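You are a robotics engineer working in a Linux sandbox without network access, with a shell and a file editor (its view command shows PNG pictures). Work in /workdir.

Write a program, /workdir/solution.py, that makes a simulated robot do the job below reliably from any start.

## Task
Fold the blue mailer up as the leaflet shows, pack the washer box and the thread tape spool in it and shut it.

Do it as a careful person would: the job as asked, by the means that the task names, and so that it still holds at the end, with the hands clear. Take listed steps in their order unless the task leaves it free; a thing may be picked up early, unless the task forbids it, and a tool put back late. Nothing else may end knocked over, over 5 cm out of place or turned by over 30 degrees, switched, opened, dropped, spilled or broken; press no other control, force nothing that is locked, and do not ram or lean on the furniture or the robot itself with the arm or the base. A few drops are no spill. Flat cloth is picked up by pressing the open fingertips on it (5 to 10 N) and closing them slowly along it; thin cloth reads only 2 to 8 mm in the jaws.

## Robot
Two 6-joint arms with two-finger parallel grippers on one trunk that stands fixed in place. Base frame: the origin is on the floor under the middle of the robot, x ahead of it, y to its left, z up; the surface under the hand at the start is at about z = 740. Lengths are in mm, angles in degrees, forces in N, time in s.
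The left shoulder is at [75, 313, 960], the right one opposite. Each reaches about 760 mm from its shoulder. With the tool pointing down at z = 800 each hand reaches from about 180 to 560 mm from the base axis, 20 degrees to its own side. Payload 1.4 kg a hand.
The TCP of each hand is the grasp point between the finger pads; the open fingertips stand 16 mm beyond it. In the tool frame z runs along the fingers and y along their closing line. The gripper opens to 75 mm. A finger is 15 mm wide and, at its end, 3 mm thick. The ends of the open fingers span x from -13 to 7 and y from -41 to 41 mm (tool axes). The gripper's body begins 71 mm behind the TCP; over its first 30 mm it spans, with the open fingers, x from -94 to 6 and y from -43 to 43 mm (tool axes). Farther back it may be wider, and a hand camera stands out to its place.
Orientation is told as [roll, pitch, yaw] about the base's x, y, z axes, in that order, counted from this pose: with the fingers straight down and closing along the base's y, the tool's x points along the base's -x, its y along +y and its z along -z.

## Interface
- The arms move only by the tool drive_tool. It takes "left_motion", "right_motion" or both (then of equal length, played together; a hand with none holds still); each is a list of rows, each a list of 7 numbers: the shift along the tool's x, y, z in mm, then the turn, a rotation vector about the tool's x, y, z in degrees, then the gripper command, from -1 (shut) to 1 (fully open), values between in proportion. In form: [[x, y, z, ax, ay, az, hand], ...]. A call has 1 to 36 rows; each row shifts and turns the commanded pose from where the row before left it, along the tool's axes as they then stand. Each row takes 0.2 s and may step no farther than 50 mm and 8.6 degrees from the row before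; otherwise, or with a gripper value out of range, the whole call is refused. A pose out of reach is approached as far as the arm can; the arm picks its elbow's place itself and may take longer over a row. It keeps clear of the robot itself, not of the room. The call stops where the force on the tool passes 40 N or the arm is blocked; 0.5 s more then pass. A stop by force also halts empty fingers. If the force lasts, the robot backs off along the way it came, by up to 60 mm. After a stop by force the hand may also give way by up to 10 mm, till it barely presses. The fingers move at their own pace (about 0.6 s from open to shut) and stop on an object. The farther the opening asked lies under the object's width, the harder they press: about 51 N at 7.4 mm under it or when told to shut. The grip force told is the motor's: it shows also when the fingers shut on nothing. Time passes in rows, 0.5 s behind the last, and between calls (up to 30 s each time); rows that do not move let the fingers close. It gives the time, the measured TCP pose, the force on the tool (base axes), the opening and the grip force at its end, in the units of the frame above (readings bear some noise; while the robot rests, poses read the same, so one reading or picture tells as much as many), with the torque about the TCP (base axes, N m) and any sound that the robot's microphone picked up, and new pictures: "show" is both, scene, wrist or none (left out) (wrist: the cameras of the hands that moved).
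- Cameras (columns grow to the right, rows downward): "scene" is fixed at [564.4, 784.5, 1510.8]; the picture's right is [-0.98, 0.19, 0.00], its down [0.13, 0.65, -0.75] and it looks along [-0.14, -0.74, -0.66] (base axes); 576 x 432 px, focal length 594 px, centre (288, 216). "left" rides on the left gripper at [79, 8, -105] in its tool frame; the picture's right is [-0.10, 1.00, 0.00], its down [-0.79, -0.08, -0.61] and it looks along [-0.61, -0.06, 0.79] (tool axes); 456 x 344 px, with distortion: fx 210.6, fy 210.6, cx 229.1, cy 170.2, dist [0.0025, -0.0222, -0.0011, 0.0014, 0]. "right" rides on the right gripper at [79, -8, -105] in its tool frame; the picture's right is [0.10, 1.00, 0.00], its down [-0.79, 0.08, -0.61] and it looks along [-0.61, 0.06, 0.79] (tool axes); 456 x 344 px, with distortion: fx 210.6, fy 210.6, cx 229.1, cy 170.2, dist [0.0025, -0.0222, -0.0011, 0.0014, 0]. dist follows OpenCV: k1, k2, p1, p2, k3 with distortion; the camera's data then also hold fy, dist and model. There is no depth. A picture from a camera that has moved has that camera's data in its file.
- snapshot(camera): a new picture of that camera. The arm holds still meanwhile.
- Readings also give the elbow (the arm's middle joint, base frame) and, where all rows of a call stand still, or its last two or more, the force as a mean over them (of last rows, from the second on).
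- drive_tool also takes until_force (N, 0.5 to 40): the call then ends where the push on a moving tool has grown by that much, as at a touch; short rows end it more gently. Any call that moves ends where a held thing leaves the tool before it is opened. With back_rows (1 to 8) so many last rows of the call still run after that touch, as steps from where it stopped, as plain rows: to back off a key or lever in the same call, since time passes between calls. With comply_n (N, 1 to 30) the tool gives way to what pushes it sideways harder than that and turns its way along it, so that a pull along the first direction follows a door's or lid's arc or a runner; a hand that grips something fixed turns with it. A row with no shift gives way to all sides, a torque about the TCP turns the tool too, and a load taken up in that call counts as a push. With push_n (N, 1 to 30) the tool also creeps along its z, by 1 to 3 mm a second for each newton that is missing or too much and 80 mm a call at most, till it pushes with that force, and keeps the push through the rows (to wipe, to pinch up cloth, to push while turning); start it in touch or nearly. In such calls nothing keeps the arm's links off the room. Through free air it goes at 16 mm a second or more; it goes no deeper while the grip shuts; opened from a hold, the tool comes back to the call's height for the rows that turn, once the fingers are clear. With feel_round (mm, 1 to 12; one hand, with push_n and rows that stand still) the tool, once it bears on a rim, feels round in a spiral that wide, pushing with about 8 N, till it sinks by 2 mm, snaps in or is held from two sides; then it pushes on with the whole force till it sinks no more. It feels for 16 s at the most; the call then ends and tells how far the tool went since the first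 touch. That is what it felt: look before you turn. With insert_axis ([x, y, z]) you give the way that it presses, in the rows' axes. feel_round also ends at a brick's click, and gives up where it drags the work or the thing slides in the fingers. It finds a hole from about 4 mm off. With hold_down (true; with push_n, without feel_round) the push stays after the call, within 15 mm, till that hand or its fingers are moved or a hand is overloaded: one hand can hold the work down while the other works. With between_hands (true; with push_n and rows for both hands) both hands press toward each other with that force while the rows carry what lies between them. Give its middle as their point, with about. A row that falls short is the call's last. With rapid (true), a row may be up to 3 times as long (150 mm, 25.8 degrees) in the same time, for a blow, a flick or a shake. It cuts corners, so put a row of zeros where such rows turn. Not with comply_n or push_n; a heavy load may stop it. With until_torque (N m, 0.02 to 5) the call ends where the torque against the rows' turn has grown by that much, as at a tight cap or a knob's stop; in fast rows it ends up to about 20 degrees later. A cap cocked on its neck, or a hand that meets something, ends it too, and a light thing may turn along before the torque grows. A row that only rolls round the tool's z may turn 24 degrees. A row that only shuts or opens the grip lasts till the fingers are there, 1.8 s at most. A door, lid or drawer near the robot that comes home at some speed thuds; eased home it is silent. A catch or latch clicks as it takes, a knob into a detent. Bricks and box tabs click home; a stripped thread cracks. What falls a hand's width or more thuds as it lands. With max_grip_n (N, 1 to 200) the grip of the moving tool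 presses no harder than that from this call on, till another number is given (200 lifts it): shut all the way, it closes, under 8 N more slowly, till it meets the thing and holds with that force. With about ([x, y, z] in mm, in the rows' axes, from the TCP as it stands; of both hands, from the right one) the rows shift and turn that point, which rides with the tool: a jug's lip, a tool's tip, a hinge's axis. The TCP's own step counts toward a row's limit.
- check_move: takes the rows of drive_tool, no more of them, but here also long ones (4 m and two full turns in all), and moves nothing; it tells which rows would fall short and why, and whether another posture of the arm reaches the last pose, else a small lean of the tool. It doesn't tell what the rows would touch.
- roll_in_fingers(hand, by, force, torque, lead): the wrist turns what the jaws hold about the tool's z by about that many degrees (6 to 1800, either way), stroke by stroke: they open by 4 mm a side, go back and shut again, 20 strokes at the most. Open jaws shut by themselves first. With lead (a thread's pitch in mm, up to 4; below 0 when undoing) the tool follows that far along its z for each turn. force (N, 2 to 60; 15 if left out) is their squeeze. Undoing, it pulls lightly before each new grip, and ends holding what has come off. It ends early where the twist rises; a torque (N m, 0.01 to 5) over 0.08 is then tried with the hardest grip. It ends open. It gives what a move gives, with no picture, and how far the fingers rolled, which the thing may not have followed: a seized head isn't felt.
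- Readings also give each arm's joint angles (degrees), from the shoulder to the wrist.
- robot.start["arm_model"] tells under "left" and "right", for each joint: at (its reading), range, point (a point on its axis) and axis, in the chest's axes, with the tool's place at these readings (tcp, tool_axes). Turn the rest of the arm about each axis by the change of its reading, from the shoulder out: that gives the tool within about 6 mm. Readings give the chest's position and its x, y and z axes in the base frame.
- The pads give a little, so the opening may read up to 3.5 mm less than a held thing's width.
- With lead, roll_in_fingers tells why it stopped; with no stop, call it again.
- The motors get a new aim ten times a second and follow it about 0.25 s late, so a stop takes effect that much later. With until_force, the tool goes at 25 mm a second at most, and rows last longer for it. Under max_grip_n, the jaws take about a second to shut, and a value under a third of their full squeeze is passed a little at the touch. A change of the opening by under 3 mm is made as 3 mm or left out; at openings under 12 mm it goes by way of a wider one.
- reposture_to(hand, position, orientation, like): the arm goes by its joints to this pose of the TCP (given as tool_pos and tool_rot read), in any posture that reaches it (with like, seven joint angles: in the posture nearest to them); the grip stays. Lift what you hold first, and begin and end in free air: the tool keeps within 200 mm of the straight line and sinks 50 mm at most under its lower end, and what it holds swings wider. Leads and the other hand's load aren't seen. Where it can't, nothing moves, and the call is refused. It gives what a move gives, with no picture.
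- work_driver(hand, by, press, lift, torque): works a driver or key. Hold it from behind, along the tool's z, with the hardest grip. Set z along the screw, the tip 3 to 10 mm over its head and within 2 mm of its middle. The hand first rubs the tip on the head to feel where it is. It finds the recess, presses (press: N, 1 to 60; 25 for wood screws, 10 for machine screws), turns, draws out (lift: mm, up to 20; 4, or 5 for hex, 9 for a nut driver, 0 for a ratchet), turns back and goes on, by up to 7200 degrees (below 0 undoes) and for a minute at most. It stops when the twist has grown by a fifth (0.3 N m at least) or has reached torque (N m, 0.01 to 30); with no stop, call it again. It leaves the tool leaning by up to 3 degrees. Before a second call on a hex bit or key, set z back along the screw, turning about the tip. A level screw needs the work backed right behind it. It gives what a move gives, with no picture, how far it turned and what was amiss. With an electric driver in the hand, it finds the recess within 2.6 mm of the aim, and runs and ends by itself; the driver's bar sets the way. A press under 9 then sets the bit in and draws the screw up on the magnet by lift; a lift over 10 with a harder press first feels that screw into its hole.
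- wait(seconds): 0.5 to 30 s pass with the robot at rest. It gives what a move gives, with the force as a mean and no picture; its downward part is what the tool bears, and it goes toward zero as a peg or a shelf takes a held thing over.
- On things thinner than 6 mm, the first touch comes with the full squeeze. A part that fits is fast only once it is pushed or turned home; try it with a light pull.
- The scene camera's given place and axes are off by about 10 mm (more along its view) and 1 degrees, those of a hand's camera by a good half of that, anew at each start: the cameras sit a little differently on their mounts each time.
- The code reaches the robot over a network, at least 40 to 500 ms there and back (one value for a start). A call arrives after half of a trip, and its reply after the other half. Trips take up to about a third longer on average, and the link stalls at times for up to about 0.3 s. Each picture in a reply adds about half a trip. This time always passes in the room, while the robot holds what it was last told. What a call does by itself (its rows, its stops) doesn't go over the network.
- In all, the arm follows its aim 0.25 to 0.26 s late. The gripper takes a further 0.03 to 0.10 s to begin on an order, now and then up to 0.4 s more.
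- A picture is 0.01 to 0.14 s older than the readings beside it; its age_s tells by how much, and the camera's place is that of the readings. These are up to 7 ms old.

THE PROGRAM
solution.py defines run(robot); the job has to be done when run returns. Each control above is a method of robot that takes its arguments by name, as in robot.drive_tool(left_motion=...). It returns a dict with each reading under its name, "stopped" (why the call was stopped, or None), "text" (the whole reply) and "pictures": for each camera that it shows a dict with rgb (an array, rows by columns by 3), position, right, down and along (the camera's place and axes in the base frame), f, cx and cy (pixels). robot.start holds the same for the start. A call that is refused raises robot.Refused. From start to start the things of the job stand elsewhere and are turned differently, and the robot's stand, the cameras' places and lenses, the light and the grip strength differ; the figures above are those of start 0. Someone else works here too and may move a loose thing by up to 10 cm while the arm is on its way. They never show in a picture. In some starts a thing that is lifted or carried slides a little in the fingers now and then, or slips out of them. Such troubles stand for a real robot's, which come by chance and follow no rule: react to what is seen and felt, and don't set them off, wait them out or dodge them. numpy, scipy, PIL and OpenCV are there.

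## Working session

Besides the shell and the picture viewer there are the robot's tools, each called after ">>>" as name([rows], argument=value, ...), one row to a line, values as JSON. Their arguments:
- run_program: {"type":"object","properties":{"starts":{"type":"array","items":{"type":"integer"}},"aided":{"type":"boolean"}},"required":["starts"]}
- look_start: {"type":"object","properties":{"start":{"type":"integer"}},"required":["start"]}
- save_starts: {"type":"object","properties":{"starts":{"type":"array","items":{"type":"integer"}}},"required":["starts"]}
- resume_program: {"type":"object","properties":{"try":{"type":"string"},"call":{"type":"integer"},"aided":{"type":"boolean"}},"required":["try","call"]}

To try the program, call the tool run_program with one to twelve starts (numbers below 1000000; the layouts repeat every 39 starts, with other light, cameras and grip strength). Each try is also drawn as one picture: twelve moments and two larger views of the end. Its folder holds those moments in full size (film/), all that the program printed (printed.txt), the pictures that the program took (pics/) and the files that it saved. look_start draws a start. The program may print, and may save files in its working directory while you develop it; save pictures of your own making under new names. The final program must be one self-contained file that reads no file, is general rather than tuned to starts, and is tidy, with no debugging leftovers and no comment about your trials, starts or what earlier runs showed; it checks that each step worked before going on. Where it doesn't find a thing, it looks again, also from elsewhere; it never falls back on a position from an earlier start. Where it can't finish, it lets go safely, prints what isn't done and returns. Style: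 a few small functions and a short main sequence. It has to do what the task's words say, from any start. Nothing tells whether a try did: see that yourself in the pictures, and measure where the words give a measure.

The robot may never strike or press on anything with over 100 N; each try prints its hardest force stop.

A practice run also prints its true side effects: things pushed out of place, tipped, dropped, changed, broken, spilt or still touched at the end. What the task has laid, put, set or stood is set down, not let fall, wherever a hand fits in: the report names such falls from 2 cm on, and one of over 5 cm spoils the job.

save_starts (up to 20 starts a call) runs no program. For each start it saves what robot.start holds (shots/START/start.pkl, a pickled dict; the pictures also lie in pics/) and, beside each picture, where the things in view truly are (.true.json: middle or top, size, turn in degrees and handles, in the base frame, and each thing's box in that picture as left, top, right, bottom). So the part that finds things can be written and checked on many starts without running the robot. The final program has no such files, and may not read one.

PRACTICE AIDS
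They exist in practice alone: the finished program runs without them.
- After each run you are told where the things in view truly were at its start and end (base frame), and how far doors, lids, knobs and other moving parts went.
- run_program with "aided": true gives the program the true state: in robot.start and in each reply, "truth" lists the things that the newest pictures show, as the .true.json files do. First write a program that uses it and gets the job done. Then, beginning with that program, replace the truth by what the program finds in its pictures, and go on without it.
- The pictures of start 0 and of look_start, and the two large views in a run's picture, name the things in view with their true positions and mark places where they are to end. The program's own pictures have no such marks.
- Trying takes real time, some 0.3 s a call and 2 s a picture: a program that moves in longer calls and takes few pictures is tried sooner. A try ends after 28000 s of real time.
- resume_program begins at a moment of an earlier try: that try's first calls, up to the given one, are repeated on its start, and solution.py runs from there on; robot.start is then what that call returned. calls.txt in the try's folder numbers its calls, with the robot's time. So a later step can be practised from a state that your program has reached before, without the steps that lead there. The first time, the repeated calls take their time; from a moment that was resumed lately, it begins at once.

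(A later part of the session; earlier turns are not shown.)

```bash
cd /workdir/src; sed -n 1,330p steps.py
```

```text
# ---------------------------------------------------------------- looking round

AHEAD = flat(0, 0, -90)
SURVEY = (([340, 350, 230], [0, -.2, 1], [1, -.2, 0]), ([140, 380, 230], [.25, -.2, 1], [1, -.2, 0]),
          ([260, 450, 220], [0, -.35, 1], [0, -1, 0]))
WORK_VIEWS = (([130, -40, 110], [.15, -.5, .85], [0, -1, 0]), ([135, 0, 150], [0, -.2, 1], [1, 0, 0]),
              ([190, 20, 120], [.55, .1, .83], [-1, 0, 0]), ([130, 0, 120], [.5, 0, .85], [1, 0, 0]),
              ([190, -50, 150], [.62, -.2, .75], [0, -1, 0]))


def survey(cell):
    """Finds the blank, the table and the goods, and chooses where to work."""
    views = cell.tour(AHEAD, SURVEY)
    for arm in cell.arms.values():
        own = [view for view in views if view.arm is arm]
        tints = np.array([view.tint(2, 0) for view in own])
        arm.mount, arm.cast = find_mount(own), np.median(tints[tints > .17])
    cell.box = find_blank(views)
    check(cell.box is not None, "the blank isn't to be seen")
    cell.see_blank(views)
    cell.goods = {good: find_good(views, good, cell.table, cell.box @ panel_frames({})) for good in GOODS}
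    cell.bench, cell.edge_pose = choose_bench(cell.table), choose_edge_pose(cell.table)


def choose_bench(table):
    """The pose for folding: between the arms, and well on the table."""
    def amiss(y):
        return abs(y) + 9 * max(0, 80 - table.depth([400, y, 0])) + 9 * max(0, 60 - table.room_at([400, y - 70]))
    y = min(range(-160, 160, 4), key=amiss)
    return flat(400, y, -90 + y / 10)


def at_edge(table, x, yaw):
    """The blank's pose with its front wall over the table's edge, this far along the edge."""
    along = np.cross(UP, table.inward)
    return flat(*(x * along - table.inward * (table.depth(turn(UP, yaw) @ [HOOK_X, -112, 0]) + OVERHANG))[:2], yaw)


def choose_edge_pose(table):
    """The pose at the edge that leaves the arms the most leeway for swinging the floor up."""
    def score(box):
        rim = apply(box, RIM_START)
        ease = min(*(leeway(-1, each.pose) for each in swing_aims(box)), leeway(1, hold_back_wall(box, 60).pose),
                   leeway(1, hold_back_wall(box, 5).pose), (rim[RIM_START[:, 1] < 54, 0].min() - 150) / 2)
        return min(ease, 15) - abs(place(box)[2] - square) / 10 - np.sum((table.room_at(rim) < 4) & (table.depth(rim) > 30)) / 2
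    square = np.degrees(np.arctan2(-table.inward[0], table.inward[1]))
    return max((at_edge(table, x, square + d) for x in range(-100, 440, 20) for d in range(-28, 29, 7)), key=score)


# ---------------------------------------------------------------- sliding the blank

MIDDLE = frame(p=[0, 50, 0])
PRESS_POINTS = [(0, -60), (0, 20), (0, 100), (0, 210)] + [(s * x, y) for s in NAME for x, y in ((150, 0), (60, 165), (60, -50))]


def next_lay(table, box, goal):
    """Where one stroke should take the blank on its way to the goal. It is turned well away from the edge."""
    start, end = place(box @ MIDDLE), place(goal @ MIDDLE)
    way = end - start
    way[2] = (way[2] + 180) % 360 - 180
    if abs(way[2]) > 30:
        way[:2] += 80 * table.inward[:2]
        way[2] *= norm(way[:2]) < 90
    return flat(*(start + way / max(1, norm(way[:2]) / 80, abs(way[2]) / 22))) @ inv(MIDDLE)


def press(side, point, height, force=(0, 0, 0), pace=25):
    """Closed fingertips over a point of the table, leaning back as far as the reach asks."""
    reach = (point - shoulder(side)) * [1, 1, 0]
    wrist = UP - unit(reach) * np.interp(norm(reach), [380, 650], [0, .8]) + [0, -.25 * side, 0]
    return aim(np.eye(4), point + height * UP, wrist, [-.3, -side, 0], force=force, pace=pace)


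def choose_press_points(table, box, target):
    """For each hand where a stroke starts and ends, allowing for slip: far apart, on the table and within reach."""
    def ease(side, ends):
        poses = [press(side, end, 5).pose for end in ends]
        return min(*(leeway(side, pose) for pose in poses), *(table.room_at(ends) - 25),
                   *(440 - table.depth(apply(pose, np.vstack(HAND))).max() for pose in poses))

    def score(pair):
        (right, _, right_ease), (left, _, left_ease) = pair
        gap = clearance(press(1, right[0], 5).pose, apply(press(-1, left[0], 5).pose, np.vstack(HAND)))
        gap = min(gap - 60, (left - right)[:, 1].min() - 40)
        return 30 * min(right_ease, left_ease, gap / 3, 10) + norm(left[0] - right[0])
    ends = [np.array([apply(pose, [*point, 0]) for pose in (box, target)]) for point in PRESS_POINTS]
    ends = [np.array([start, end + (end - start) * (.15 + 9 / max(norm(end - start), 6))]) for start, end in ends]
    options = [[(each, side, ease(side, each)) for each in ends] for side in NAME]
    return {side: each for each, side, _ in max(product(*options), key=score)}


def stroke(cell, target):
    """Presses on the blank with both hands and slides it toward the target."""
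    points, ways = choose_press_points(cell.table, cell.box, target), {}
    for side, (start, end) in points.items():
        pull = 3.5 * (end - start) / max(norm(end - start), 10) - 9 * UP
        ways[side] = [press(side, start, 70, pace=45), press(side, start, 8), press(side, start, 4, -9 * UP, 10),
                      press(side, start, 4, pull), press(side, end, 4, pull, 12), press(side, end, 5, pace=10),
                      press(side, end, 30, pace=15), press(side, end, 130, pace=40).opened(75)]
    cell.move(ways)
    cell.box = target
    cell.see_blank([cell.view(side) for side in NAME])


def lies_at_edge(cell):
    off = place(inv(cell.edge_pose) @ cell.box)
    return abs(off[0]) < 20 and abs(off[2]) < 5 and abs(cell.table.depth(apply(cell.box, [HOOK_X, -112, 0])) + OVERHANG) < 8


def slide_to_edge(cell):
    for _ in range(20):
        along = cell.edge_pose[:3, 3] @ np.cross(UP, cell.table.inward)
        cell.edge_pose = at_edge(cell.table, along, place(cell.edge_pose)[2])
        if lies_at_edge(cell):
            return
        stroke(cell, next_lay(cell.table, cell.box, cell.edge_pose))
    raise Trouble("the blank doesn't slide to the table's edge")


def measure_arms(cell):
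    """Learns the arms' errors in the postures of the work."""
    cell.see_blank(cell.tour(cell.bench, WORK_VIEWS))


# ---------------------------------------------------------------- front and back wall

HOOK_X, OVERHANG, SWING = -50, 42, 104


def walled(box, side, wall, angle):
    """A wall's frame: x along its crease toward this side, y into the box and z up the wall."""
    R = [[1, 0, 0], [0, -wall * sin(angle), wall * cos(angle)], [0, cos(angle), sin(angle)]]
    return sided(box, side) @ frame(R, [0, wall * 53.9, 1.5])


def tipped(box, angle):
    """The mailer's frame with the floor swung up about the back crease."""
    return box @ hinge([0, 53.9, 1.5], [-1, 0, 0], angle)


def hold_back_wall(box, height, force=0):
    return aim(box, [55, 84, height], [.55, .58, .6], [1, 0, 0], force=[0, 0, -force])


def hook(box, angle, force=0, slope=60):
    """The left hand's lower finger under the front wall, with the floor swung up by this angle."""
    def ray(a):
        return np.array([0, -cos(a), sin(a)])
    point = [HOOK_X, 53.9, 1.5] + 165.8 * ray(angle) - 1.5 * ray(angle + 90) - 25 * ray(max(angle, slope))
    push = force * (ray(angle + 90) - ray(angle) * (angle < slope))
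    return aim(box, point, ray(slope), [-1, 0, 0], 72, UP, push, pace=14)


def wall_grip(box, side, angle, gap=0, press=0, torque=0, tilt=38, pace=14):
    """A hand's pinch on the front wall, which presses the box down and bends the wall inward."""
    F = walled(box, side, -1, angle)
    down = F[:3, :3].T @ [0, 0, -press]
    return aim(F, [44, 0, 34], tilted(tilt), [1, 0, 0], gap, None, down, np.cross([0, 0, -34], down) - [torque, 0, 0], pace)


def swing_aims(box):
    """The left hand's chief poses while it swings the floor up and lays it down again."""
    return [hook(box, 0).shifted(box[:3, :3] @ [0, -28, -4]), *(hook(box, angle) for angle in (0, 50, SWING)),
            *(wall_grip(tipped(box, angle), -1, 62 - angle, tilt=24) for angle in (57, 0))]


def pinches_card(cell, side):
    return 1 < cell.arms[side].opening < 7


def swing_floor(cell):
    """Creases the back wall: the right hand holds it down, and the left one swings the floor up over it."""
    box, under = cell.box, hook(cell.box, 0)
    cell.go(1, hold_back_wall(box, 12).shifted(110 * UP, 40), hold_back_wall(box, 30), hold_back_wall(box, 9),
            hold_back_wall(box, 5, 11))
    cell.go(-1, *(under.shifted(box[:3, :3] @ by, pace) for by, pace in
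                  (([0, -28, 150], 40), ([0, -28, 40], 35), ([0, -28, -4], 15), ([0, 0, -4], 10))),
            *(hook(box, angle, .7 + angle / 130) for angle in np.linspace(10, SWING, 9)))
    cell.wait(3)
    cell.go(-1, hook(box, 85), hook(box, 65), *(wall_grip(tipped(box, 57), -1, 3, gap, tilt=24) for gap in (66, 20, 0, 0)))
    check(pinches_card(cell, -1), "the front wall wasn't caught")
    lifted = hold_back_wall(box, 15)
    cell.rest({1: [hold_back_wall(box, 9), lifted, lifted.backed(60)]})


def crease_front(cell):
    """Lays the floor down by the pinched front wall, takes it to the bench and bends that wall well over."""
    def grip(box, angle, **options):
        return wall_grip(box, -1, angle, tilt=24, **options)
    box, turned = cell.box, cell.bench @ frame(turn(UP, 24))
    way = inv(box) @ turned
    way = np.r_[way[:3, 3], rotvec(way[:3, :3])]
    cell.go(-1, *(grip(tipped(box, angle), 62 - angle, press=1) for angle in (45, 33, 20)),
            grip(box, 65, press=2, torque=100),
            *(grip(box @ twist(way * share), 85, press=2, torque=130) for share in np.linspace(0, 1, 5)),
            *(grip(turned, angle, press=1 + angle / 50, torque=2.1 * angle) for angle in (100, 115, 128, 140)))
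    cell.wait(11)
    cell.box = cell.bench @ frame(turn(UP, -10))
    cell.go(-1, grip(turned, 115, press=1, torque=100), grip(turned, 88, press=1), grip(cell.box, 88, press=1),
            grip(cell.box, 85))
    let_go(cell, -1)
    cell.look({"front": 81, "back": 45})


def let_go(cell, side, distance=70, gap=30):
    """Opens a hand and draws it back."""
    cell.hold(None)
    here = cell.arms[side].aim
    slack = Aim(here.pose, gap)
    cell.rest({side: [here.opened(here.gap), slack, slack.backed(distance), slack.backed(distance).shifted(40 * UP)]})


def crease_back(cell):
    """Bends the back wall well over by its right ear."""
    def grip(angle, gap=0, torque=0, out=0, pace=14):
        F = walled(box, 1, 1, angle)
        down = F[:3, :3].T @ [0, 0, -torque / 108 - (torque > 0)]
        return aim(F, [104 + out, 0, 33 + out / 4], tilted(30), [-1, 0, 0], gap, None, down,
                   np.cross([0, 0, -33], down) - [torque, 0, 0], pace)
    box, rest = cell.box, cell.angles["back"]
    first = max(rest, 47) + 10
    cell.go(1, grip(80, 45, out=90, pace=40), grip(first, 45, out=45, pace=30), grip(first, 45, pace=20),
            grip(first), grip(first))
    check(pinches_card(cell, 1), "the back wall wasn't caught")
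    cell.go(1, *(grip(angle, torque=4 * (angle - max(rest, angle / 2))) for angle in np.linspace(first + 15, 140, 5)))
    cell.wait(11)
    cell.rest({1: [grip(110, torque=100), grip(84), grip(84, 30), grip(84, 30, out=45, pace=30),
                   grip(84, 30, out=90, pace=40)]})
    cell.look({"back": 78})


def take_front_wall(cell, side):
    """One hand takes the box by its front wall and holds it at the bench."""
    if cell.holder == side:
        return
    if cell.holder:
        let_go(cell, cell.holder)
        cell.look()
    around = wall_grip(cell.box, side, cell.angles["front"], 36, pace=20)
    cell.go(side, around.backed(70).shifted(50 * UP, 40), around.backed(45), around, around.opened(0),
            wall_grip(cell.box, side, 88, press=1), wall_grip(cell.bench, side, 88, press=2))
    check(pinches_card(cell, side), "the front wall wasn't caught")
    cell.box, cell.angles["front"] = cell.bench, 88
    cell.hold(side)
    cell.look()


# ---------------------------------------------------------------- ears and sides

def fold_ear(cell, side, wall):
    """Pokes an ear far inward, so that it springs back to square."""
    def poke(angle, force=0, clear=0):
        normal = np.array([-sin(angle), cos(angle), 0])
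        height = np.interp(angle, [40, 70, 130], [25, 17, 8]) if wall > 0 else 17
        point = [85 + 36 * cos(angle), 36 * sin(angle), height]
        wrist = tilted(np.interp(height, [17, 25], [35, 41])) + [0, np.interp(angle, [0, 60, 150], [-.05, .05, .45]), 0]
        return aim(F, point - (5 + clear) * normal, wrist, [-1, 0, 0], force=force * (normal - .35 * UP * (angle > 95)), pace=14)
    take_front_wall(cell, -side)
    ear, F = named(side, WALL[wall] + " ear"), walled(cell.box, side, wall, cell.angles[WALL[wall]])
    before = poke(0, clear=12)
    cell.go(side, before.backed(90, 40), before.backed(40), before,
            *(poke(angle, angle / 62) for angle in np.linspace(20, 150, 7)))
    cell.wait(6)
    cell.rest({side: [poke(125, 1), poke(105), poke(85, clear=8), poke(85, clear=8).backed(80)]})
    cell.look({ear: 88})
    check(cell.angles[ear] > 70, "an ear doesn't stay in")


ROLL = ((45, 50, 40), (70, 48, 40), (100, 45, 39), (115, 42, 38), (130, 38, 37), (145, 33, 36), (160, 30, 32))


def on_inner_wall(raised, bent, out):
    """A point on the inner wall's outside, with the outer wall raised and the inner one bent over by these angles."""
    legs = ((58, raised), (7, raised + bent / 2), (out, raised + bent), (2, raised + bent - 90))
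    return np.array([88.2, 0, 1.5]) + sum(length * tilted(90 - angle) for length, angle in legs)


def astride(F, point, tilt, gap, force=(0, 0, 0), pace=12):
    """A hand astride a side of the box, with its inner finger at this point."""
    wrist = tilted(tilt) * cos(32) + [0, -sin(32), 0]
    return aim(F, point, wrist, [0, -1, 0], gap, tilted(90 + tilt), force, pace=pace)


def raise_side(cell, side):
    """The holding hand rolls the box a little, the other gets under the lifted side and raises it."""
    def rolled(share):
        return wall_grip(frame(p=8 * share * UP) @ box @ hinge([-side * 88.2, 0, 0], [0, -side, 0], 15 * share), -side, 88)
    box, F, under = cell.box, sided(cell.box, side), on_inner_wall(20, 15, 40)
    cell.go(-side, rolled(.5), rolled(1))
    cell.go(side, astride(F, under + [70, 0, 25], 58, 0, pace=40), astride(F, under + [40, 0, -4], 58, 0, pace=25),
            astride(F, under, 58, 0, pace=20))
    cell.go(-side, rolled(.5), wall_grip(box, -side, 88, press=3))
    cell.go(side, *(astride(F, on_inner_wall(raised, bent, 42), 55, gap, raised / 80 * tilted(-raised - bent))
                    for raised, bent, gap in ((36, 14, 0), (52, 15, 20), (68, 16, 40), (84, 20, 54))))


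def roll_in(cell, side, stages):
    """One finger props the outer wall, and the other rolls the inner wall over and down."""
    def stage(bent, prop, out):
        point = on_inner_wall(90, bent, out)
        span = point - [90, 0, prop]
        return astride(sided(cell.box, side), point, np.degrees(np.arctan2(span[2], -span[0])), norm(span),
                       [-1.2 * (bent < 90), 0, -bent / 50])
    cell.go(side, *(stage(*each) for each in stages))


def around_lid(box, side, angle, gap, out=0, pace=20):
    return aim(walled(box, side, 1, angle), [62 + out, 0, 112 + out / 3], tilted(70), UP, gap, pace=pace)


def pinch_side(cell, side):
    """Pinches the inner wall to the outer one just over the floor, and pushes its tabs to their slots."""
    def pinch(gap, height, force=0):
        return astride(F, [86.7 - gap if gap else 83, 0, height], 0, gap, [0, force / 4, -force])
    F, arm = sided(cell.box, side), cell.arms[side]
    cell.go(side, pinch(30, 24, 1), pinch(36, 15, 1), pinch(38, 4, 3), max_grip_n=12)
    height = arm.pose()[2, 3] - TABLE + 5
    cell.go(side, *(pinch(gap, height) for gap in (38, 24, 12, 0, 0, 0)))
    for squeeze in (20, 30, 45):
        if arm.opening > 11:
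            cell.go(side, pinch(0, height), pinch(0, height), max_grip_n=squeeze)
    cell.go(side, pinch(0, height, 26), max_grip_n=12)
    cell.wait(2)
    cell.go(side, pinch(0, height, 8), pinch(18, height, 4))
    cell.go(side, astride(F, [38, 0, 14], 0, 66), astride(F, [38, 0, 85], 0, 66, pace=25), max_grip_n=200)
    cell.rest({side: []})
```

```bash
cd /workdir/src; sed -n 330,620p steps.py; cat dev.py x1.py x2.py steps_list.txt
```

```text
def press_side(cell, side):
    """Presses on top of a side, so that its tabs click home."""
    def top(height, force=0, pace=20):
        return aim(sided(cell.box, side), [80, 0, height], [0, -sin(14), cos(14)], [1, 0, 0], force=[0, force / 8, -force], pace=pace)
    cell.go(side, top(100, pace=35), top(80), top(63, 2, 10), top(61, 24))
    cell.wait(1.5)
    cell.rest({side: [top(62, 2), top(100)]})


def fold_side(cell, side):
    """Raises the outer wall, and locks the inner wall over the ears while the other hand keeps the back upright."""
    creases, clicks = [named(side, part) for part in ("outer", "top", "inner")], cell.clicks
    take_front_wall(cell, -side)
    raise_side(cell, side)
    roll_in(cell, side, ROLL[:3])
    let_go(cell, -side)
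    cell.go(-side, *(around_lid(cell.box, -side, *each) for each in
                     ((88, 70, 95, 40), (80, 70, 80), (80, 70), (84, 8), (92, 8))))
    roll_in(cell, side, ROLL[3:])
    pinch_side(cell, side)
    cell.angles.update(dict.fromkeys(creases, 90), front=87, back=88)
    cell.hold(-side)
    cell.look(dict.fromkeys(creases, 90), dict.fromkeys(creases, 54))
    check(cell.angles[creases[0]] > 78, "a side has sprung open")
    press_side(cell, side)
    cell.hold(None)
    cell.rest({-side: [around_lid(cell.box, -side, 88, 60), around_lid(cell.box, -side, 88, 60, 95, 30)]})
    cell.look({creases[0]: 90})
    check(cell.clicks > clicks, "the tabs haven't clicked home")


# ---------------------------------------------------------------- the goods

FAR, TILTS = 660, (32, 42)
FOLDED = {crease: 90 for crease in PANELS if crease.split()[-1] not in ("floor", "lid", "flap", "wing")}


def rim_points(box, angles):
    return np.einsum("nij,nj->ni", (box @ panel_frames(angles))[RIM_PANEL, :3], np.c_[RIM_START, np.ones(len(RIM_START))])


def grasp(pose, tilt, slope=0, gap=75, force=0, pace=20):
    """The left hand round a good, leaning toward the x of its pose."""
    return aim(pose @ hinge([0, 0, 9], [1, 0, 0], slope), [-tilt / 14, 0, 2 + 6 * sin(tilt)], tilted(tilt), [1, 0, 0], gap,
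               force=[0, 0, -force], pace=pace)


def choose_grasp(cell, good, pose, mailer, tilts):
    """How easily the good can be taken at this pose beside the mailer's points, and by which pose, tilt and slope."""
    def ease(option):
        taking = grasp(*option)
        poses = taking.pose, taking.backed(100).pose, taking.shifted(30 * UP).pose
        return min(*(leeway(-1, each) for each in poses), *(clearance(each, points) / 2 - 4 for each in poses), 14) - abs(option[2]) / 3
    others = [apply(at, GOODS[0].solid * [1.4, 1.4, 1]) for other, at in cell.goods.items() if other is not good and at is not None]
    points = np.vstack([mailer[mailer[:, 2] > TABLE + 10], *others, np.zeros(3)])
    poses = [pose @ frame(turn(UP, heading)) for heading in range(0, 360, 20 if good.round else 180)]
    best = max(product(poses, tilts, (0,) if good.round else (0, -10, 10)), key=ease)
    return ease(best), best


def seek(cell, good, views):
    """Finds the good in these views or, failing that, from elsewhere."""
    for shift in ((0, 0), (60, 120), (90, -60), None):
        cell.goods[good] = find_good(views, good, cell.table, cell.box @ panel_frames(cell.angles))
        if cell.goods[good] is not None:
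            return
        check(shift, f"the {good.name} isn't to be seen")
        views = cell.tour(flat(*shift, -90) @ frame(p=60 * UP), SURVEY)


def draw_near(cell, good):
    """Slides a good that lies too far out for a grasp toward the left arm, with a fingertip on top of it."""
    def tip(drawn, height, force=0, pace=15):
        return aim(np.eye(4), middle + drawn * near + (good.height + height) * UP, UP + 1.1 * near, np.cross(near, UP),
                   force=force * (near / 2 - UP), pace=pace)
    middle = cell.goods[good][:3, 3]
    near = unit((shoulder(-1) - middle) * [1, 1, 0])
    way = norm((shoulder(-1) - middle)[:2]) - FAR + 35
    cell.go(-1, tip(30, 60, pace=35), tip(0, 12), tip(0, -3, 3), tip(way, -3, 3), tip(way - 5, 0), tip(way, 50))
    cell.goods[good] = frame(p=way * near) @ cell.goods[good]


def pick(cell, good, tilts):
    """Takes the good with the left hand, after a close look, and lifts it a little. Gives the hand's tilt."""
    arm, mailer = cell.arms[-1], rim_points(cell.box, cell.angles)
    for looks in range(6):
        if looks and norm((shoulder(-1) - cell.goods[good][:3, 3])[:2]) > FAR:
            draw_near(cell, good)
        _, hold = choose_grasp(cell, good, cell.goods[good], mailer, tilts)
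        over = grasp(*hold).backed(100, 40)
        if looks and arm.opening > 70 and norm(over.pose[:3, 3] - arm.pose()[:3, 3]) < 50:
            break
        cell.go(-1, over.shifted(60 * UP, 40), over)
        seek(cell, good, [cell.view(-1)])
    cell.go(-1, over, grasp(*hold).backed(30), grasp(*hold, force=1, pace=10), grasp(*hold, gap=0, force=1),
            *[grasp(*hold, gap=0)] * 3, grasp(*hold[:2], gap=0).shifted(26 * UP, 15), max_grip_n=25)
    check(holds(cell, good), f"the {good.name} wasn't caught")
    return hold[1]


def holds(cell, good):
    return -6 < cell.arms[-1].opening - good.width < 4


def put(cell, good, pose, tilt, over):
    """Carries the good by way of these poses, sets it down at the last one and lets go."""
    cell.go(-1, *(grasp(each, tilt, gap=0, pace=25) for each in over))
    check(holds(cell, good), f"the {good.name} has slipped out")
    cell.go(-1, grasp(frame(p=8 * UP) @ pose, tilt, gap=0, pace=15), grasp(pose, tilt, gap=0, force=1.5, pace=8))
    check(holds(cell, good), f"the {good.name} has slipped out")
    free = grasp(pose, tilt, gap=good.width + 7)
    cell.go(-1, free, free, free.backed(20, 10), free.backed(45), free.backed(45).shifted(60 * UP), max_grip_n=200)


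def swept_points(cell):
    """The points that the blank passes on its way to the edge, and with its lid raised from there to the bench."""
    lays, turned = [cell.box], cell.bench @ frame(turn(UP, 24))
    for _ in range(14):
        lays.append(next_lay(cell.table, lays[-1], cell.edge_pose))
    carried = [flat(*each) for each in np.linspace(place(cell.edge_pose), place(turned), 6)]
    carried += [cell.bench @ frame(turn(UP, yaw)) for yaw in (12, 0, -10)]
    return np.vstack([rim_points(each, {}) for each in lays] + [rim_points(each, {"back": 45}) for each in carried])


def clear_way(cell, good):
    """Moves the good aside if it lies in the blank's way or couldn't be packed from where it is."""
    def suits(pose, margin):
        return (norm((swept - pose[:3, 3])[:, :2], axis=1).min() > 45 + 2 * margin
                and choose_grasp(cell, good, pose, folded, TILTS)[0] > margin)
    swept, folded = swept_points(cell), rim_points(cell.bench, FOLDED)
    if cell.goods[good] is None:
        seek(cell, good, [])
    if suits(cell.goods[good], 3):
        return
    spots = GRID[::5, ::5][(cell.table.room[::5, ::5] > 55) & (norm(GRID[::5, ::5] - shoulder(-1), axis=2) < 720)]
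    others = [at[:3, 3] for other, at in cell.goods.items() if other is not good and at is not None]
    poses = [flat(*spot[:2], np.degrees(np.arctan2(*(shoulder(-1) - spot)[1::-1])))
             for spot in sorted(spots, key=lambda spot: norm(spot - cell.goods[good][:3, 3]))
             if all(norm(spot - other) > 95 for other in others)]
    pose = next((pose for margin in (8, 3, 0) for pose in poses if suits(pose, margin)), None)
    check(pose is not None, f"there is no room for the {good.name}")
    tilt = pick(cell, good, [tilt for tilt in (18, *TILTS) if leeway(-1, grasp(pose, tilt).pose) > 0] or TILTS)
    put(cell, good, pose, tilt, [frame(p=26 * UP) @ pose])
    cell.goods[good] = pose


def pack(cell, good):
    """Carries the good round the lid's wing and over the left side, and sets it on the floor."""
    tilt = pick(cell, good, TILTS)
    start = apply(inv(cell.box), cell.goods[good][:3, 3])
    y = tilt - 29
    way = [(-205, np.clip(start[1], 0, 110), 26), (-205, -5, 26), (-150, -5, 72), (good.slot, -5, 72), (good.slot, y, 62),
           (good.slot, y, 3)]
    *over, slot = [cell.box @ frame(turn(UP, -90), point) for point in way]
    put(cell, good, slot, tilt, over)
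    cell.goods[good] = None
    cell.rest({-1: [cell.arms[-1].aim.shifted(-130 * cell.box[:3, 0] - 20 * cell.box[:3, 1])]})
    cell.look()


# ---------------------------------------------------------------- the lid

def lidded(box, side, lean):
    """The lid's frame, like a wall's, at this lean from the vertical."""
    return walled(box @ frame(p=58 * UP), side, 1, 90 + lean)


def flapped(box, side, lean, bend):
    return lidded(box, side, lean) @ frame(turn([-1, 0, 0], bend), 104.7 * UP)


def lean_of_lid(cell):
    return cell.angles["back"] + cell.angles["lid"] - 90


def take_lid(cell, side):
    """One hand holds the box by the lid, from the side, across the wing that is still flat."""
    def grip(lean, gap=0, press=0):
        return aim(lidded(cell.box, side, lean), [59, 0, 28], tilted(65), -UP, gap, force=[0, 0, -press])
    if cell.holder != side:
        around = grip(lean_of_lid(cell), 56)
        cell.go(side, around.backed(125, 40), around, around.opened(0), grip(0, press=3), grip(0, press=3))
        check(pinches_card(cell, side), "the lid wasn't caught")
        cell.angles["lid"] = 90 - cell.angles["back"]
        cell.hold(side)
        cell.look()


def take_flap(cell, side):
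    """One hand holds the box by the folded flap."""
    F = flapped(cell.box, side, lean_of_lid(cell), cell.angles["flap"])
    around, pressed = (aim(F, [44, 0, 22], tilted(45), [1, 0, 0], gap, force=-press * F[2, :3]) for gap, press in ((40, 0), (0, 5)))
    cell.go(side, around.backed(70, 40), around, around.opened(0), pressed, pressed)
    check(pinches_card(cell, side), "the flap wasn't caught")
    cell.hold(side)
    cell.look()


def fold_wing(cell, side):
    """One finger sweeps the wing inward; the other gets behind the lid, and both squeeze the wing on."""
    def sweep(angle, gap=0, force=0, clear=0, out=35):
        normal = np.array([-sin(angle), cos(angle), 0])
        point = [77 + out * cos(angle), out * sin(angle), np.interp(angle, [90, 150], [48, 36])]
        point = point - (clear + np.interp(angle, [0, 80, 100], [5.5, 4.5, 1.5])) * normal
        wrist = tilted(65) + [0, np.interp(angle, [0, 60, 95, 135], [.14, .25, .25, .05]), 0]
        return aim(lidded(cell.box, side, lean_of_lid(cell)), point, wrist, -UP, gap, [0, -1, 0],
                   force * normal * [1, angle < 100, 0], pace=14)
    cell.work(sweep(0, clear=14).backed(50, 40), sweep(0, clear=14), sweep(20, 0, .9), sweep(40, 0, 1.7))
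    cell.work(sweep(60, 0, 2.3), sweep(78, 46, 2.9))
    cell.work(sweep(95, 46, 3.3), sweep(115, 41, 3), sweep(135, 29, 2))
    cell.work(sweep(150, 19.3, out=32), sweep(160, 14, out=31))
    cell.wait(6)
    cell.work(sweep(135, 32, 1), sweep(110, 43), sweep(85, 46, clear=6), sweep(85, 46, clear=6).backed(45))
    cell.rest({side: []})
    cell.look({named(side, "wing"): 94})
    check(cell.angles[named(side, "wing")] > 80, "a wing doesn't stay in")


def fold_first_wing(cell):
    take_lid(cell, -1)
    fold_wing(cell, 1)


def fold_flap(cell):
    """Pokes the flap over, only so far that it still springs against the front wall when shut."""
    def poke(angle, force=0, clear=0, pace=10):
        normal = np.array([0, cos(angle), -sin(angle)])
        point = [25, 42 * sin(angle), 104.7 + 42 * cos(angle)] - (5 + clear) * normal
        wrist = tilted(np.interp(angle, [0, 90], [36, 24])) + [0, .12, 0]
        return aim(lidded(cell.box, 1, lean_of_lid(cell)), point, wrist, [1, 0, 0], force=force * normal, pace=pace)
    take_lid(cell, -1)
    cell.work(poke(0, clear=16).backed(55, 40), poke(0, clear=16, pace=20), poke(10, 1.5))
    reached, force = 10, 3
    for _ in range(12):
        goal = min(reached + 22, 100)
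        cell.work(poke(goal, force))
        _, ahead, up = apply(inv(lidded(cell.box, 1, lean_of_lid(cell))), cell.arms[1].pose()[:3, 3])
        reached = np.degrees(np.arctan2(ahead, up - 104.7)) + 7
        force = np.clip(force + (goal - reached) / 12, 3, 9)
        log('      reached', reached, np.hypot(ahead, up - 104.7), force)
        if reached > 94:
            break
    cell.wait(4)
    cell.work(poke(80, 2), poke(55, clear=8), poke(55, clear=8).backed(50))
    cell.rest({1: []})
    cell.look({"flap": 62})
    check(cell.angles["flap"] > 45, "the flap doesn't stay bent")


def fold_second_wing(cell):
    if cell.holder:
        let_go(cell, -1, 125, 36)
        cell.look()
    take_flap(cell, 1)
    fold_wing(cell, -1)
    let_go(cell, 1, gap=36)
    cell.look()


def straddle(box, lean, bend, gap=None, force=0, lift=0, pace=12):
    """The right hand astride the crease between lid and flap, with its front finger on the flap."""
    on_flap = apply(flapped(np.eye(4), 1, lean, bend), [0, -1.5, 28])
    span = apply(lidded(np.eye(4), 1, lean), [0, -1.5, 76.7]) - on_flap
    up = unit([0, -max(span[2], 0), span[1]])
    return aim(box, on_flap + lift * up, up + [np.interp(lean, [0, 45], [.45, .15]), 0, 0], [1, 0, 0], gap or norm(span),
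               [0, 1, 0], [0, 0, -force], pace=pace)


def shut(cell):
    """Brings the lid down, squeezes the flap in behind the front wall and presses the lid home."""
    def on_lid(lean, gap, force=0, lift=0):
        point = apply(lidded(np.eye(4), 1, lean), [0, -1.5 - lift, 80])
        return aim(box, point, [.15, -sin(28), cos(28)], [1, 0, 0], gap, [0, -1, 0], [0, 0, -force], pace=12)
    box, bend = cell.box, cell.angles["flap"]
    cell.go(1, straddle(box, 0, bend, 50, lift=25).shifted(box[:3, :3] @ [60, -30, 10], 40),
            straddle(box, 0, bend, 50, lift=18, pace=25), straddle(box, 0, bend, 50, .5), straddle(box, 8, bend + 12, 50, 2),
            straddle(box, 18, bend + 16, 50, 2.5))
    cell.go(1, straddle(box, 30, bend + 15, 52, 2.6), straddle(box, 42, bend + 13, 52, 2.5))
    cell.go(1, straddle(box, 49, 85, force=3), straddle(box, 50, 98, force=3.5))
    cell.go(1, straddle(box, 52, 114, force=3.5))
    cell.go(1, straddle(box, 60, 115, force=3.5))
    cell.go(1, straddle(box, 68, 110, force=3.5))
    cell.go(1, on_lid(74, 48, 1.5), on_lid(82, 52, 2.5), on_lid(90, 52, 4), on_lid(91, 52, 7))
    cell.wait(9)
    cell.rest({1: [on_lid(90, 52, 2), on_lid(90, 52, lift=10), on_lid(90, 52, lift=60)]})
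    cell.angles["flap"] = 88
    cell.look({"lid": 90})
    check(lean_of_lid(cell) > 84, "the lid doesn't stay shut")


# ================================================================ dev harness
import pickle, os, io, glob, time, sys, traceback
np.set_printoptions(precision=1, suppress=True, linewidth=220)
G_ = globals()
class Pk(pickle.Pickler):
    def persistent_id(s, o):
        if isinstance(o, type) and G_.get(o.__name__) is o and o.__name__ in ('Cell', 'Arm', 'Aim', 'View', 'Table'): return o.__name__
        if isinstance(o, Good): return 'good%d' % GOODS.index(o)
        if isinstance(o, Spy): return 'robot'
class Upk(pickle.Unpickler):
    def persistent_load(s, k): return GOODS[int(k[4:])] if k.startswith('good') else None if k == 'robot' else G_[k]
def dump(o, f):
    with open(f, 'wb') as h: Pk(h).dump(o)
def load(f): return Upk(open(f, 'rb')).load()
def _vs(s):
    d = {k: v for k, v in s.__dict__.items() if k not in ('known', 'blue', 'rgb')}
    if '_png' not in d: d['_png'] = s._png = cv2.imencode('.png', s.rgb)[1].tobytes()
    return d
def _vl(s, d): s.__dict__.update(d); s.rgb = cv2.imdecode(np.frombuffer(d['_png'], np.uint8), 1)
View.__getstate__, View.__setstate__ = _vs, _vl
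def log(*a):
    with open('log.txt', 'a') as f: print(*a, file=f)
def tname(n):
    n = n.replace('blue mailer ', '').replace('wall top', 'top').replace(' wall', '').replace('lid wing', 'wing')
    return 'flap' if 'flap' in n else n
def sh(n): return n.replace('right ', 'R').replace('left ', 'L').replace('front ear', 'fe').replace('back ear', 'be').replace('outer', 'o').replace('inner', 'i').replace('top', 't').replace('wing', 'w')
class Spy:
    def __init__(s, r, n=0, true=None): s.r, s.start, s.n, s.last, s.lastn, s.true, s.fresh = r, r.start, n, r.start, n, true or {}, set(); s.note(r.start)
    def note(s, rep):
        for t in rep.get('truth') or []: s.true[tname(t['name'])] = t; s.fresh.add(tname(t['name']))
    def __getattr__(s, k):
        def f(**kw):
            rep = getattr(s.r, k)(**kw); s.n += 1; s.note(rep)
            if 'left_tool_pos' in rep: s.last, s.lastn = rep, s.n
            for l in rep['text'].split('\n'):
                if l and not l.startswith(('time_s', 'left_', 'right_', 'chest', 'left joints', 'right joints')) and k != 'snapshot': log('    TEXT', s.n, l[:170])
            return rep
        return f
def truth_line(c):
    T = c.robot.true
    if 'blue mailer' not in T: return ''
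    m = T['blue mailer']
    return 'true %s %s t%s ' % (m['centre'], m['yaw'], m['tilt']) + ' '.join('%s=%.0f%s' % (sh(k), T[k]['now'], '' if k in c.robot.fresh else '?') for k in PANELS if k in T and abs(T[k].get('now', 0)) > 3)
def wrap(cls, name, after=None, before=None):
    f = getattr(cls, name)
    def g(s, *a, **k):
        b = before(s, *a, **k) if before else None
        try: return f(s, *a, **k)
        finally:
            if after: after(s, b, *a, **k)
    setattr(cls, name, g)
def caller():
    f = sys._getframe(2)
    while f.f_code.co_name in ('g', 'go', 'rest', 'move', 'caller', 'moved', 'tour', 'brace'): f = f.f_back
    return '%s:%d' % (f.f_code.co_name, f.f_lineno)
def moved(c, b, ways, **k):
    M = c.box if c.box is not None else np.eye(4); out = []
    for side in ways:
        a = c.arms[side]; T, W = inv(M) @ a.pose(), inv(M) @ a.aim.pose
        out.append('%s p%s e%s o%.1f' % (a.name[0], T[:3, 3].round(), (T - W)[:3, 3], a.opening))
    log('  #%d %s t%.0f' % (c.robot.n, caller(), c.robot.last['time_s']), ' | '.join(out))
    if caller().split(':')[0] in PEEK or caller() in PEEK:
        c.robot.fresh = set()
        for side in ways: c.view(side)
        log('       ', truth_line(c))
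def viewed(f):
    def g(c, side):
        v = f(c, side); dump(v, 'v%03d.pkl' % c.robot.n); return v
    return g
def before_look(c, *a, **k):
    if not (a and isinstance(a[0], list)): c.robot.fresh = set()
    return dict(box=c.box, angles=dict(c.angles), n=c.robot.n, holder=c.holder, t=time.process_time())
def looked(c, b, *a, **k):
    log('  LOOK %d %s cpu %.1f est %s' % (c.robot.n, caller(), time.process_time() - b['t'], place(c.box)), ' '.join('%s=%.0f' % (sh(k), v) for k, v in c.angles.items() if abs(v) > 3))
    log('       ', truth_line(c))
    if not (a and isinstance(a[0], list)): dump(dict(b, end=c.robot.n, args=a, true=c.robot.true, fresh=c.robot.fresh, box2=c.box, angles2=c.angles), 'look%03d.pkl' % c.robot.n)
    else: log('        edge %.0f %.0f' % (np.degrees(np.arctan2(*c.table.inward[1::-1])), c.table.edge), 'goal', None if c.edge_pose is None else place(c.edge_pose), 'errors', c.arms[-1].errors, c.arms[1].errors)
PEEK = ()
Cell.view = viewed(Cell.view)
wrap(Cell, 'move', moved); wrap(Cell, 'look', looked, before_look); wrap(Cell, 'see_blank', looked, before_look)
def sig(r): return np.r_[r['time_s'] / 3, r['left_tool_pos'], r['right_tool_pos'], r['left_tool_rot'], r['right_tool_rot']]
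def dev_run(robot, steps, upto=None):
    first = None
    if robot.start['time_s'] > 1:
        fs = sorted(glob.glob('/workdir/runs/*/sig_*.npy'))[::-1]; f = min(fs, key=lambda f: norm(np.load(f) - sig(robot.start)).round(0))
        d = load(f.replace('sig_', 'st_').replace('.npy', '.pkl')); cell = d['cell']; cell.robot = Spy(robot, d['n'], d['true']); first = d['name']
        log('resumed', f, norm(np.load(f) - sig(robot.start)))
    else: cell = Cell(Spy(robot))
    for name, step, *args in steps:
        if first and name != first: continue
        first = None; r = cell.robot
        if r.lastn:
            key = '%03d_%s' % (r.lastn, name.replace(' ', '-')); dump(dict(cell=cell, n=r.lastn, name=name, true=r.true), 'st_%s.pkl' % key); np.save('sig_%s.npy' % key, sig(r.last))
        if name == upto: break
        log('== %s (call %d)' % (name, r.lastn))
        try: DO(cell, step, *args)
        except Exception as e:
            log('FAILED', name, traceback.format_exc(limit=-3) if not isinstance(e, Trouble) else e); print('FAILED', name, e)
            r.fresh = set(); [cell.view(s) for s in NAME]; log('       ', truth_line(cell)); break
    log('end', cell.robot.last['time_s'], 'cpu %.0f' % time.process_time())
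def DO(cell, step, *args): step(cell, *args)
SPLIT = ()
def splitting(f):
    def g(c, ways, **k):
        who = caller()
        if who.split(':')[0] not in SPLIT and who not in SPLIT: return f(c, ways, **k)
        for i in range(max(map(len, ways.values()))):
            f(c, {s: [w[min(i, len(w) - 1)]] for s, w in ways.items()}, **k); k = {}
            c.robot.fresh = set(); ims = [c.robot.snapshot(camera='scene')['pictures']['scene']['rgb']] + [c.robot.snapshot(camera=NAME[s])['pictures'][NAME[s]]['rgb'] for s in (-1, 1)]
            cv2.imwrite('s%03d.png' % (c.robot.n - 3), np.hstack([cv2.resize(i, (576, 432)) for i in ims])[..., ::-1]); log('       ', truth_line(c))
    return g
Cell.move = splitting(Cell.move)
STEPS=(("survey",survey),("clearS",clear_way,GOODS[0]),("clearW",clear_way,GOODS[1]),("slide",slide_to_edge),("measure",measure_arms),("slide2",slide_to_edge),("swing",swing_floor),("front",crease_front),("back",crease_back),
 ("earRF",fold_ear,1,-1),("earRB",fold_ear,1,1),("earLF",fold_ear,-1,-1),("earLB",fold_ear,-1,1),("sideL",fold_side,-1),("sideR",fold_side,1),("packS",pack,GOODS[0]),("packW",pack,GOODS[1]),
 ("wingR",fold_first_wing),("flap",fold_flap),("wingL",fold_second_wing),("shut",shut),("end",None))
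PEEK=('shut','roll_in','put','pinch_side','fold_flap','work')
def run(robot): dev_run(robot,STEPS,'end')
STEPS=(("survey",survey),("clearS",clear_way,GOODS[0]),("clearW",clear_way,GOODS[1]),("slide",slide_to_edge),("measure",measure_arms),("slide2",slide_to_edge),("swing",swing_floor),("front",crease_front),("back",crease_back),
 ("earRF",fold_ear,1,-1),("earRB",fold_ear,1,1),("earLF",fold_ear,-1,-1),("earLB",fold_ear,-1,1),("sideL",fold_side,-1),("sideR",fold_side,1),("packS",pack,GOODS[0]),("packW",pack,GOODS[1]),
 ("wingR",fold_first_wing),("flap",fold_flap),("wingL",fold_second_wing),("shut",shut),("end",None))
SPLIT=('fold_ear',)
def run(robot): dev_run(robot,STEPS,'sideL')
STEPS=(("survey",survey),("clearS",clear_way,GOODS[0]),("clearW",clear_way,GOODS[1]),("slide",slide_to_edge),("measure",measure_arms),("slide2",slide_to_edge),("swing",swing_floor),("front",crease_front),("back",crease_back),
 ("earRF",fold_ear,1,-1),("earRB",fold_ear,1,1),("earLF",fold_ear,-1,-1),("earLB",fold_ear,-1,1),("sideL",fold_side,-1),("sideR",fold_side,1),("packS",pack,GOODS[0]),("packW",pack,GOODS[1]),
 ("wingR",fold_first_wing),("flap",fold_flap),("wingL",fold_second_wing),("shut",shut),("end",None))
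```

```bash
cd /workdir/src; cat dry.py lg.sh lk.py t9.py t10.py tv.py; ls ../runs | tail -15
```

```text
exec(open('tv.py').read())
# dry run of a step on a stub cell: prints joints/leeway of each aim
class Stub(Cell):
    def __init__(s,y,angles={},verbose=False):
        s.arms=mkarms(); s.bench=s.box=flat(400,y,-90+y/10); s.angles={**dict.fromkeys(PANELS,0),**angles}; s.holder=s.held=s.grip=None; s.clicks=0; s.out=[]; s.goods={}
        for h,a in s.arms.items(): a.aim=home(s.box,h); a.q=a.wanted=inverse(h,a.aim.pose); a.opening=2.5; a.lead=np.zeros(6)
    def move(s,ways,**k):
        for h,w in ways.items():
            for a in w: s.out.append((caller(),h,a)); s.arms[h].aim=a; s.arms[h].q=inverse(h,a.pose)
    def wait(s,t): pass
    def look(s,*g):
        if g: s.angles.update(g[0])
    def show(s,below=8):
        for c,h,a in s.out:
            l=leeway(h,a.pose)
            if l<below: print('  ',c,NAME[h][0],apply(inv(s.bench),a.pose[:3,3]).round(),inverse(h,a.pose).round(),'%.0f'%l)
        s.out=[]
def check(*a): pass
def handpts(gap):
    D=[0,2,8,16,26,36,46,56,72,87]; TH=[3,3.4,4.5,5.9,7.6,11.6,15.8,20,24,27]; XM=[-4,-6,-12,-20.6,-28.8,-37,-45.6,-54,-68,-72]
    P={'tip':[],'fing':[]}
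    for d in np.arange(0,88,4.):
        for x in np.linspace(np.interp(d,D,XM),6,6):
            for y in (0,np.interp(d,D,TH)*np.interp(x,[np.interp(d,D,XM),6],[.5,1])):
                for s in(-1,1): P['tip' if d<25 else 'fing'].append([x,s*(gap/2+y),-d])
    P['palm']=np.mgrid[-94:7:10,-43:44:8.6,-117:-86:10].reshape(3,-1).T
    a=np.arange(0,360,30); P['cyl']=[[-44+32*cos(t),32*sin(t),-d] for t in a for d in range(117,200,12)]
    P['cam']=np.r_[np.mgrid[60:101:10,-22:23:11,-146:-109:12].reshape(3,-1).T,np.linspace([-10,0,-150],[80,0,-135],10)]
    return {k:np.array(v,float) for k,v in P.items()}
def armpts(side,q,gap):
    T=forward(side,q)[0]; H={k:apply(T,v) for k,v in handpts(gap).items()}
    J5=apply(T,[-44,0,-182.3]); R=turn([0,0,side],q[0])@turn([0,1,0],q[1]+q[2]-90+q[3]); a=np.arange(0,360,30)
    H['hous']=np.array([J5+R@[32*cos(t),32*sin(t),d] for t in a for d in range(0,91,15)]+[J5+R@[-74+36*cos(t),w,36*sin(t)] for t in a for w in (-36,0,36)])
    return H
def pdist(X,poly):
    poly=np.array(poly,float); a=poly; b=np.roll(poly,-1,0); p=X[:,None,:2]
    t=np.clip(((p-a)*(b-a)).sum(-1)/(((b-a)**2).sum(-1)+1e-9),0,1); d=np.linalg.norm(p-a-t[...,None]*(b-a),axis=-1).min(1)
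    ins=(((a[:,1]>p[...,1])!=(b[:,1]>p[...,1]))&(p[...,0]<(b[:,0]-a[:,0])*(p[...,1]-a[:,1])/(b[:,1]-a[:,1]+1e-12)+a[:,0])).sum(1)%2==1
    return np.hypot(np.where(ins,0,d),np.maximum(abs(X[:,2]-1.5)-1.5,0))
def sweep(c,angles,skip=(),near=12,tip=2,lee=8,n=3,pair=True):
    """clearances along the recorded ways, with the box at the bench"""
    from scipy.spatial import cKDTree
    fr=dict(zip(PANELS,c.bench@panel_frames(angles))); last=dict(getattr(c,'from_',{h:home(c.bench,h) for h in NAME}))
    clip=lambda h,a:np.clip(inverse(h,a.pose),*(JOINT_RANGE+[1,-1]).T)
    for who,h,a in c.out:
        out={}
        for s in np.linspace(0,1,n+1)[1:]:
            H=armpts(h,clip(h,last[h])*(1-s)+s*clip(h,a),last[h].gap*(1-s)+s*a.gap)
            for k,X in H.items():
                for nme,F in fr.items():
                    if any(w in nme for w in skip) and k in('tip','fing'): continue
                    d=pdist(apply(inv(F),X),PANELS[nme][3]).min()
                    if d<(tip if k=='tip' else near if k!='fing' else near/2): out[k+':'+sh(nme)]=min(d,out.get(k+':'+sh(nme),99))
                if k!='tip' and X[:,2].min()-TABLE<near: out[k+':table']=min(X[:,2].min()-TABLE,out.get(k+':table',99))
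            if pair:
                d=cKDTree(np.vstack(list(armpts(-h,clip(-h,last[-h]),last[-h].gap).values()))).query(np.vstack(list(H.values())))[0].min()
                if d<60: out['OTHER']=min(d,out.get('OTHER',99))
        last[h]=a; l=leeway(h,a.pose)
        if out or l<lee: print('  ',who,NAME[h][0],apply(inv(c.bench),a.pose[:3,3]).round(),('%s lee %.0f'%(inverse(h,a.pose).round(),l)) if l<lee else '',' '.join('%s=%.0f'%kv for kv in out.items()))
    c.out=[]; c.from_=last
#!/bin/bash
# lg.sh run start from [to]
sed -n "/== $3/,/== ${4:-zzz}/p" /workdir/runs/$(printf %03d $((10#$1)))_start$2/log.txt | grep -v '^        edge' | sed -E 's/ +/ /g; s/\[ /[/g; s/\.0\b//g; s/\. / /g; s/\.\]/]/g' | cut -c1-${W:-170}
exec(open('tv.py').read())
def getlook(run,n):
    d=load('/workdir/runs/%s/look%03d.pkl'%(run,n)); d['views']=[load('/workdir/runs/%s/v%03d.pkl'%(run,i)) for i in range(d['n']+1,d['end']+1)]
    m=d['true']['blue mailer']; d['tbox']=flat(*m['centre'][:2],m['yaw']); d['tang']={k:d['true'][k].get('now',0) if k in d['true'] else 0 for k in PANELS}; return d
def pm(v,box,ang): return v.paint_mailer(inv(v.pose())@box@panel_frames(ang))
def mis(V,box,ang): return sum((v.known*(v.blue-pm(v,box,ang)/255)**2).sum() for v in V)
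def sa(a): return ' '.join('%s=%.0f'%(sh(k),v) for k,v in a.items() if abs(v)>3)
exec(open('dry.py').read())
for y in (0,-76):
    for side in (-1,):
        print(y,side); A=dict(front=86,back=74); c=Stub(y,A); c.holder=-side; fold_ear(c,side,1); sweep(c,A,skip=['back ear'],near=20)
exec(open('lk.py').read())
d=getlook('050_start36',128); V=d['views']; ims=[]
for g in d['args']:
    p,a,m=search_mailer(V,d['box'],{**d['angles'],**g},g); print(place(p),sa(a),m)
    p,a=fit_mailer(V,p,a,{c:15 if c in g else 3 for c in PANELS if c!='floor'}); print('   ',place(p),sa(a),mis(V,p,a)); ims.append(overlay(V[0],pm(V[0],p,a)))
print(place(d['tbox']),sa(d['tang']))
ims.append(np.uint8(V[0].blue*255)); ims.append(V[0].rgb[...,::-1]); sheet(ims,2,1.5)
# offline helpers
import pickle,glob,time,os,sys
for f in ('core','model','vision','cell','steps','dev'):
    if os.path.exists('/workdir/src/%s.py'%f): exec(open('/workdir/src/%s.py'%f).read())
np.set_printoptions(precision=1,suppress=True,linewidth=200)
def se3(v): return frame(Rotation.from_rotvec(v[3:]).as_matrix(),v[:3])
NOM={-1:inv(TIP)@se3([79.2,7.7,-104.2,-0.4964,-0.5475,1.6017]),1:inv(TIP)@se3([79.2,-7.8,-104.4,-0.5337,-0.4839,1.4153])}
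def mkarms():
    A={}
    for h in NOM:
        a=Arm.__new__(Arm); a.side=h; a.name=NAME[h]; a.errors=np.zeros(15); a.mount=NOM[h]; a.cast=.31; A[h]=a
    return A
def loadold(f,A,cal=False):
    d=pickle.load(open(f,'rb'))
    for h,a in A.items():
        a.q=d['q'][a.name]; a.opening=d['op'][a.name]
        if cal: a.errors=np.r_[d['mis'][a.name],np.zeros(9)]; a.mount=inv(TIP)@d['mount'][a.name]
    s=-1 if d['cam']=='left' else 1
    A[s].told_mount=inv(forward(s,A[s].q)[0])@camera_frame(d['pic'])
    v=View(A[s],A[-s],d['pic']); v.d=d; return v
def overlay(v,img,gam=.7):
    o=(255*(v.rgb[...,::-1]/255)**gam*(.7+.3*v.known[...,None])).astype(np.uint8); e=cv2.morphologyEx(np.uint8(img),cv2.MORPH_GRADIENT,np.ones((2,2)))>0; o[e]=(0,0,255); return o
def sheet(ims,cols,sc=1):
    ims=[cv2.resize(i if i.ndim==3 else np.dstack([i]*3),None,fx=sc,fy=sc,interpolation=cv2.INTER_AREA) for i in ims]
    while len(ims)%cols: ims.append(ims[0]*0)
    cv2.imwrite('/workdir/tmp/a.png',np.vstack([np.hstack(ims[i:i+cols]) for i in range(0,len(ims),cols)]))
def top_image(V): return np.dstack([mosaic(V,[v.rgb[...,c] for v in V])[0] for c in (2,1,0)]).astype(np.uint8)
046_start4
047_start18
048_start0
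048_start18
048_start36
048_start4
049_start0
049_start18
049_start22
049_start4
050_start0
050_start18
050_start36
050_start4
051_start4
```

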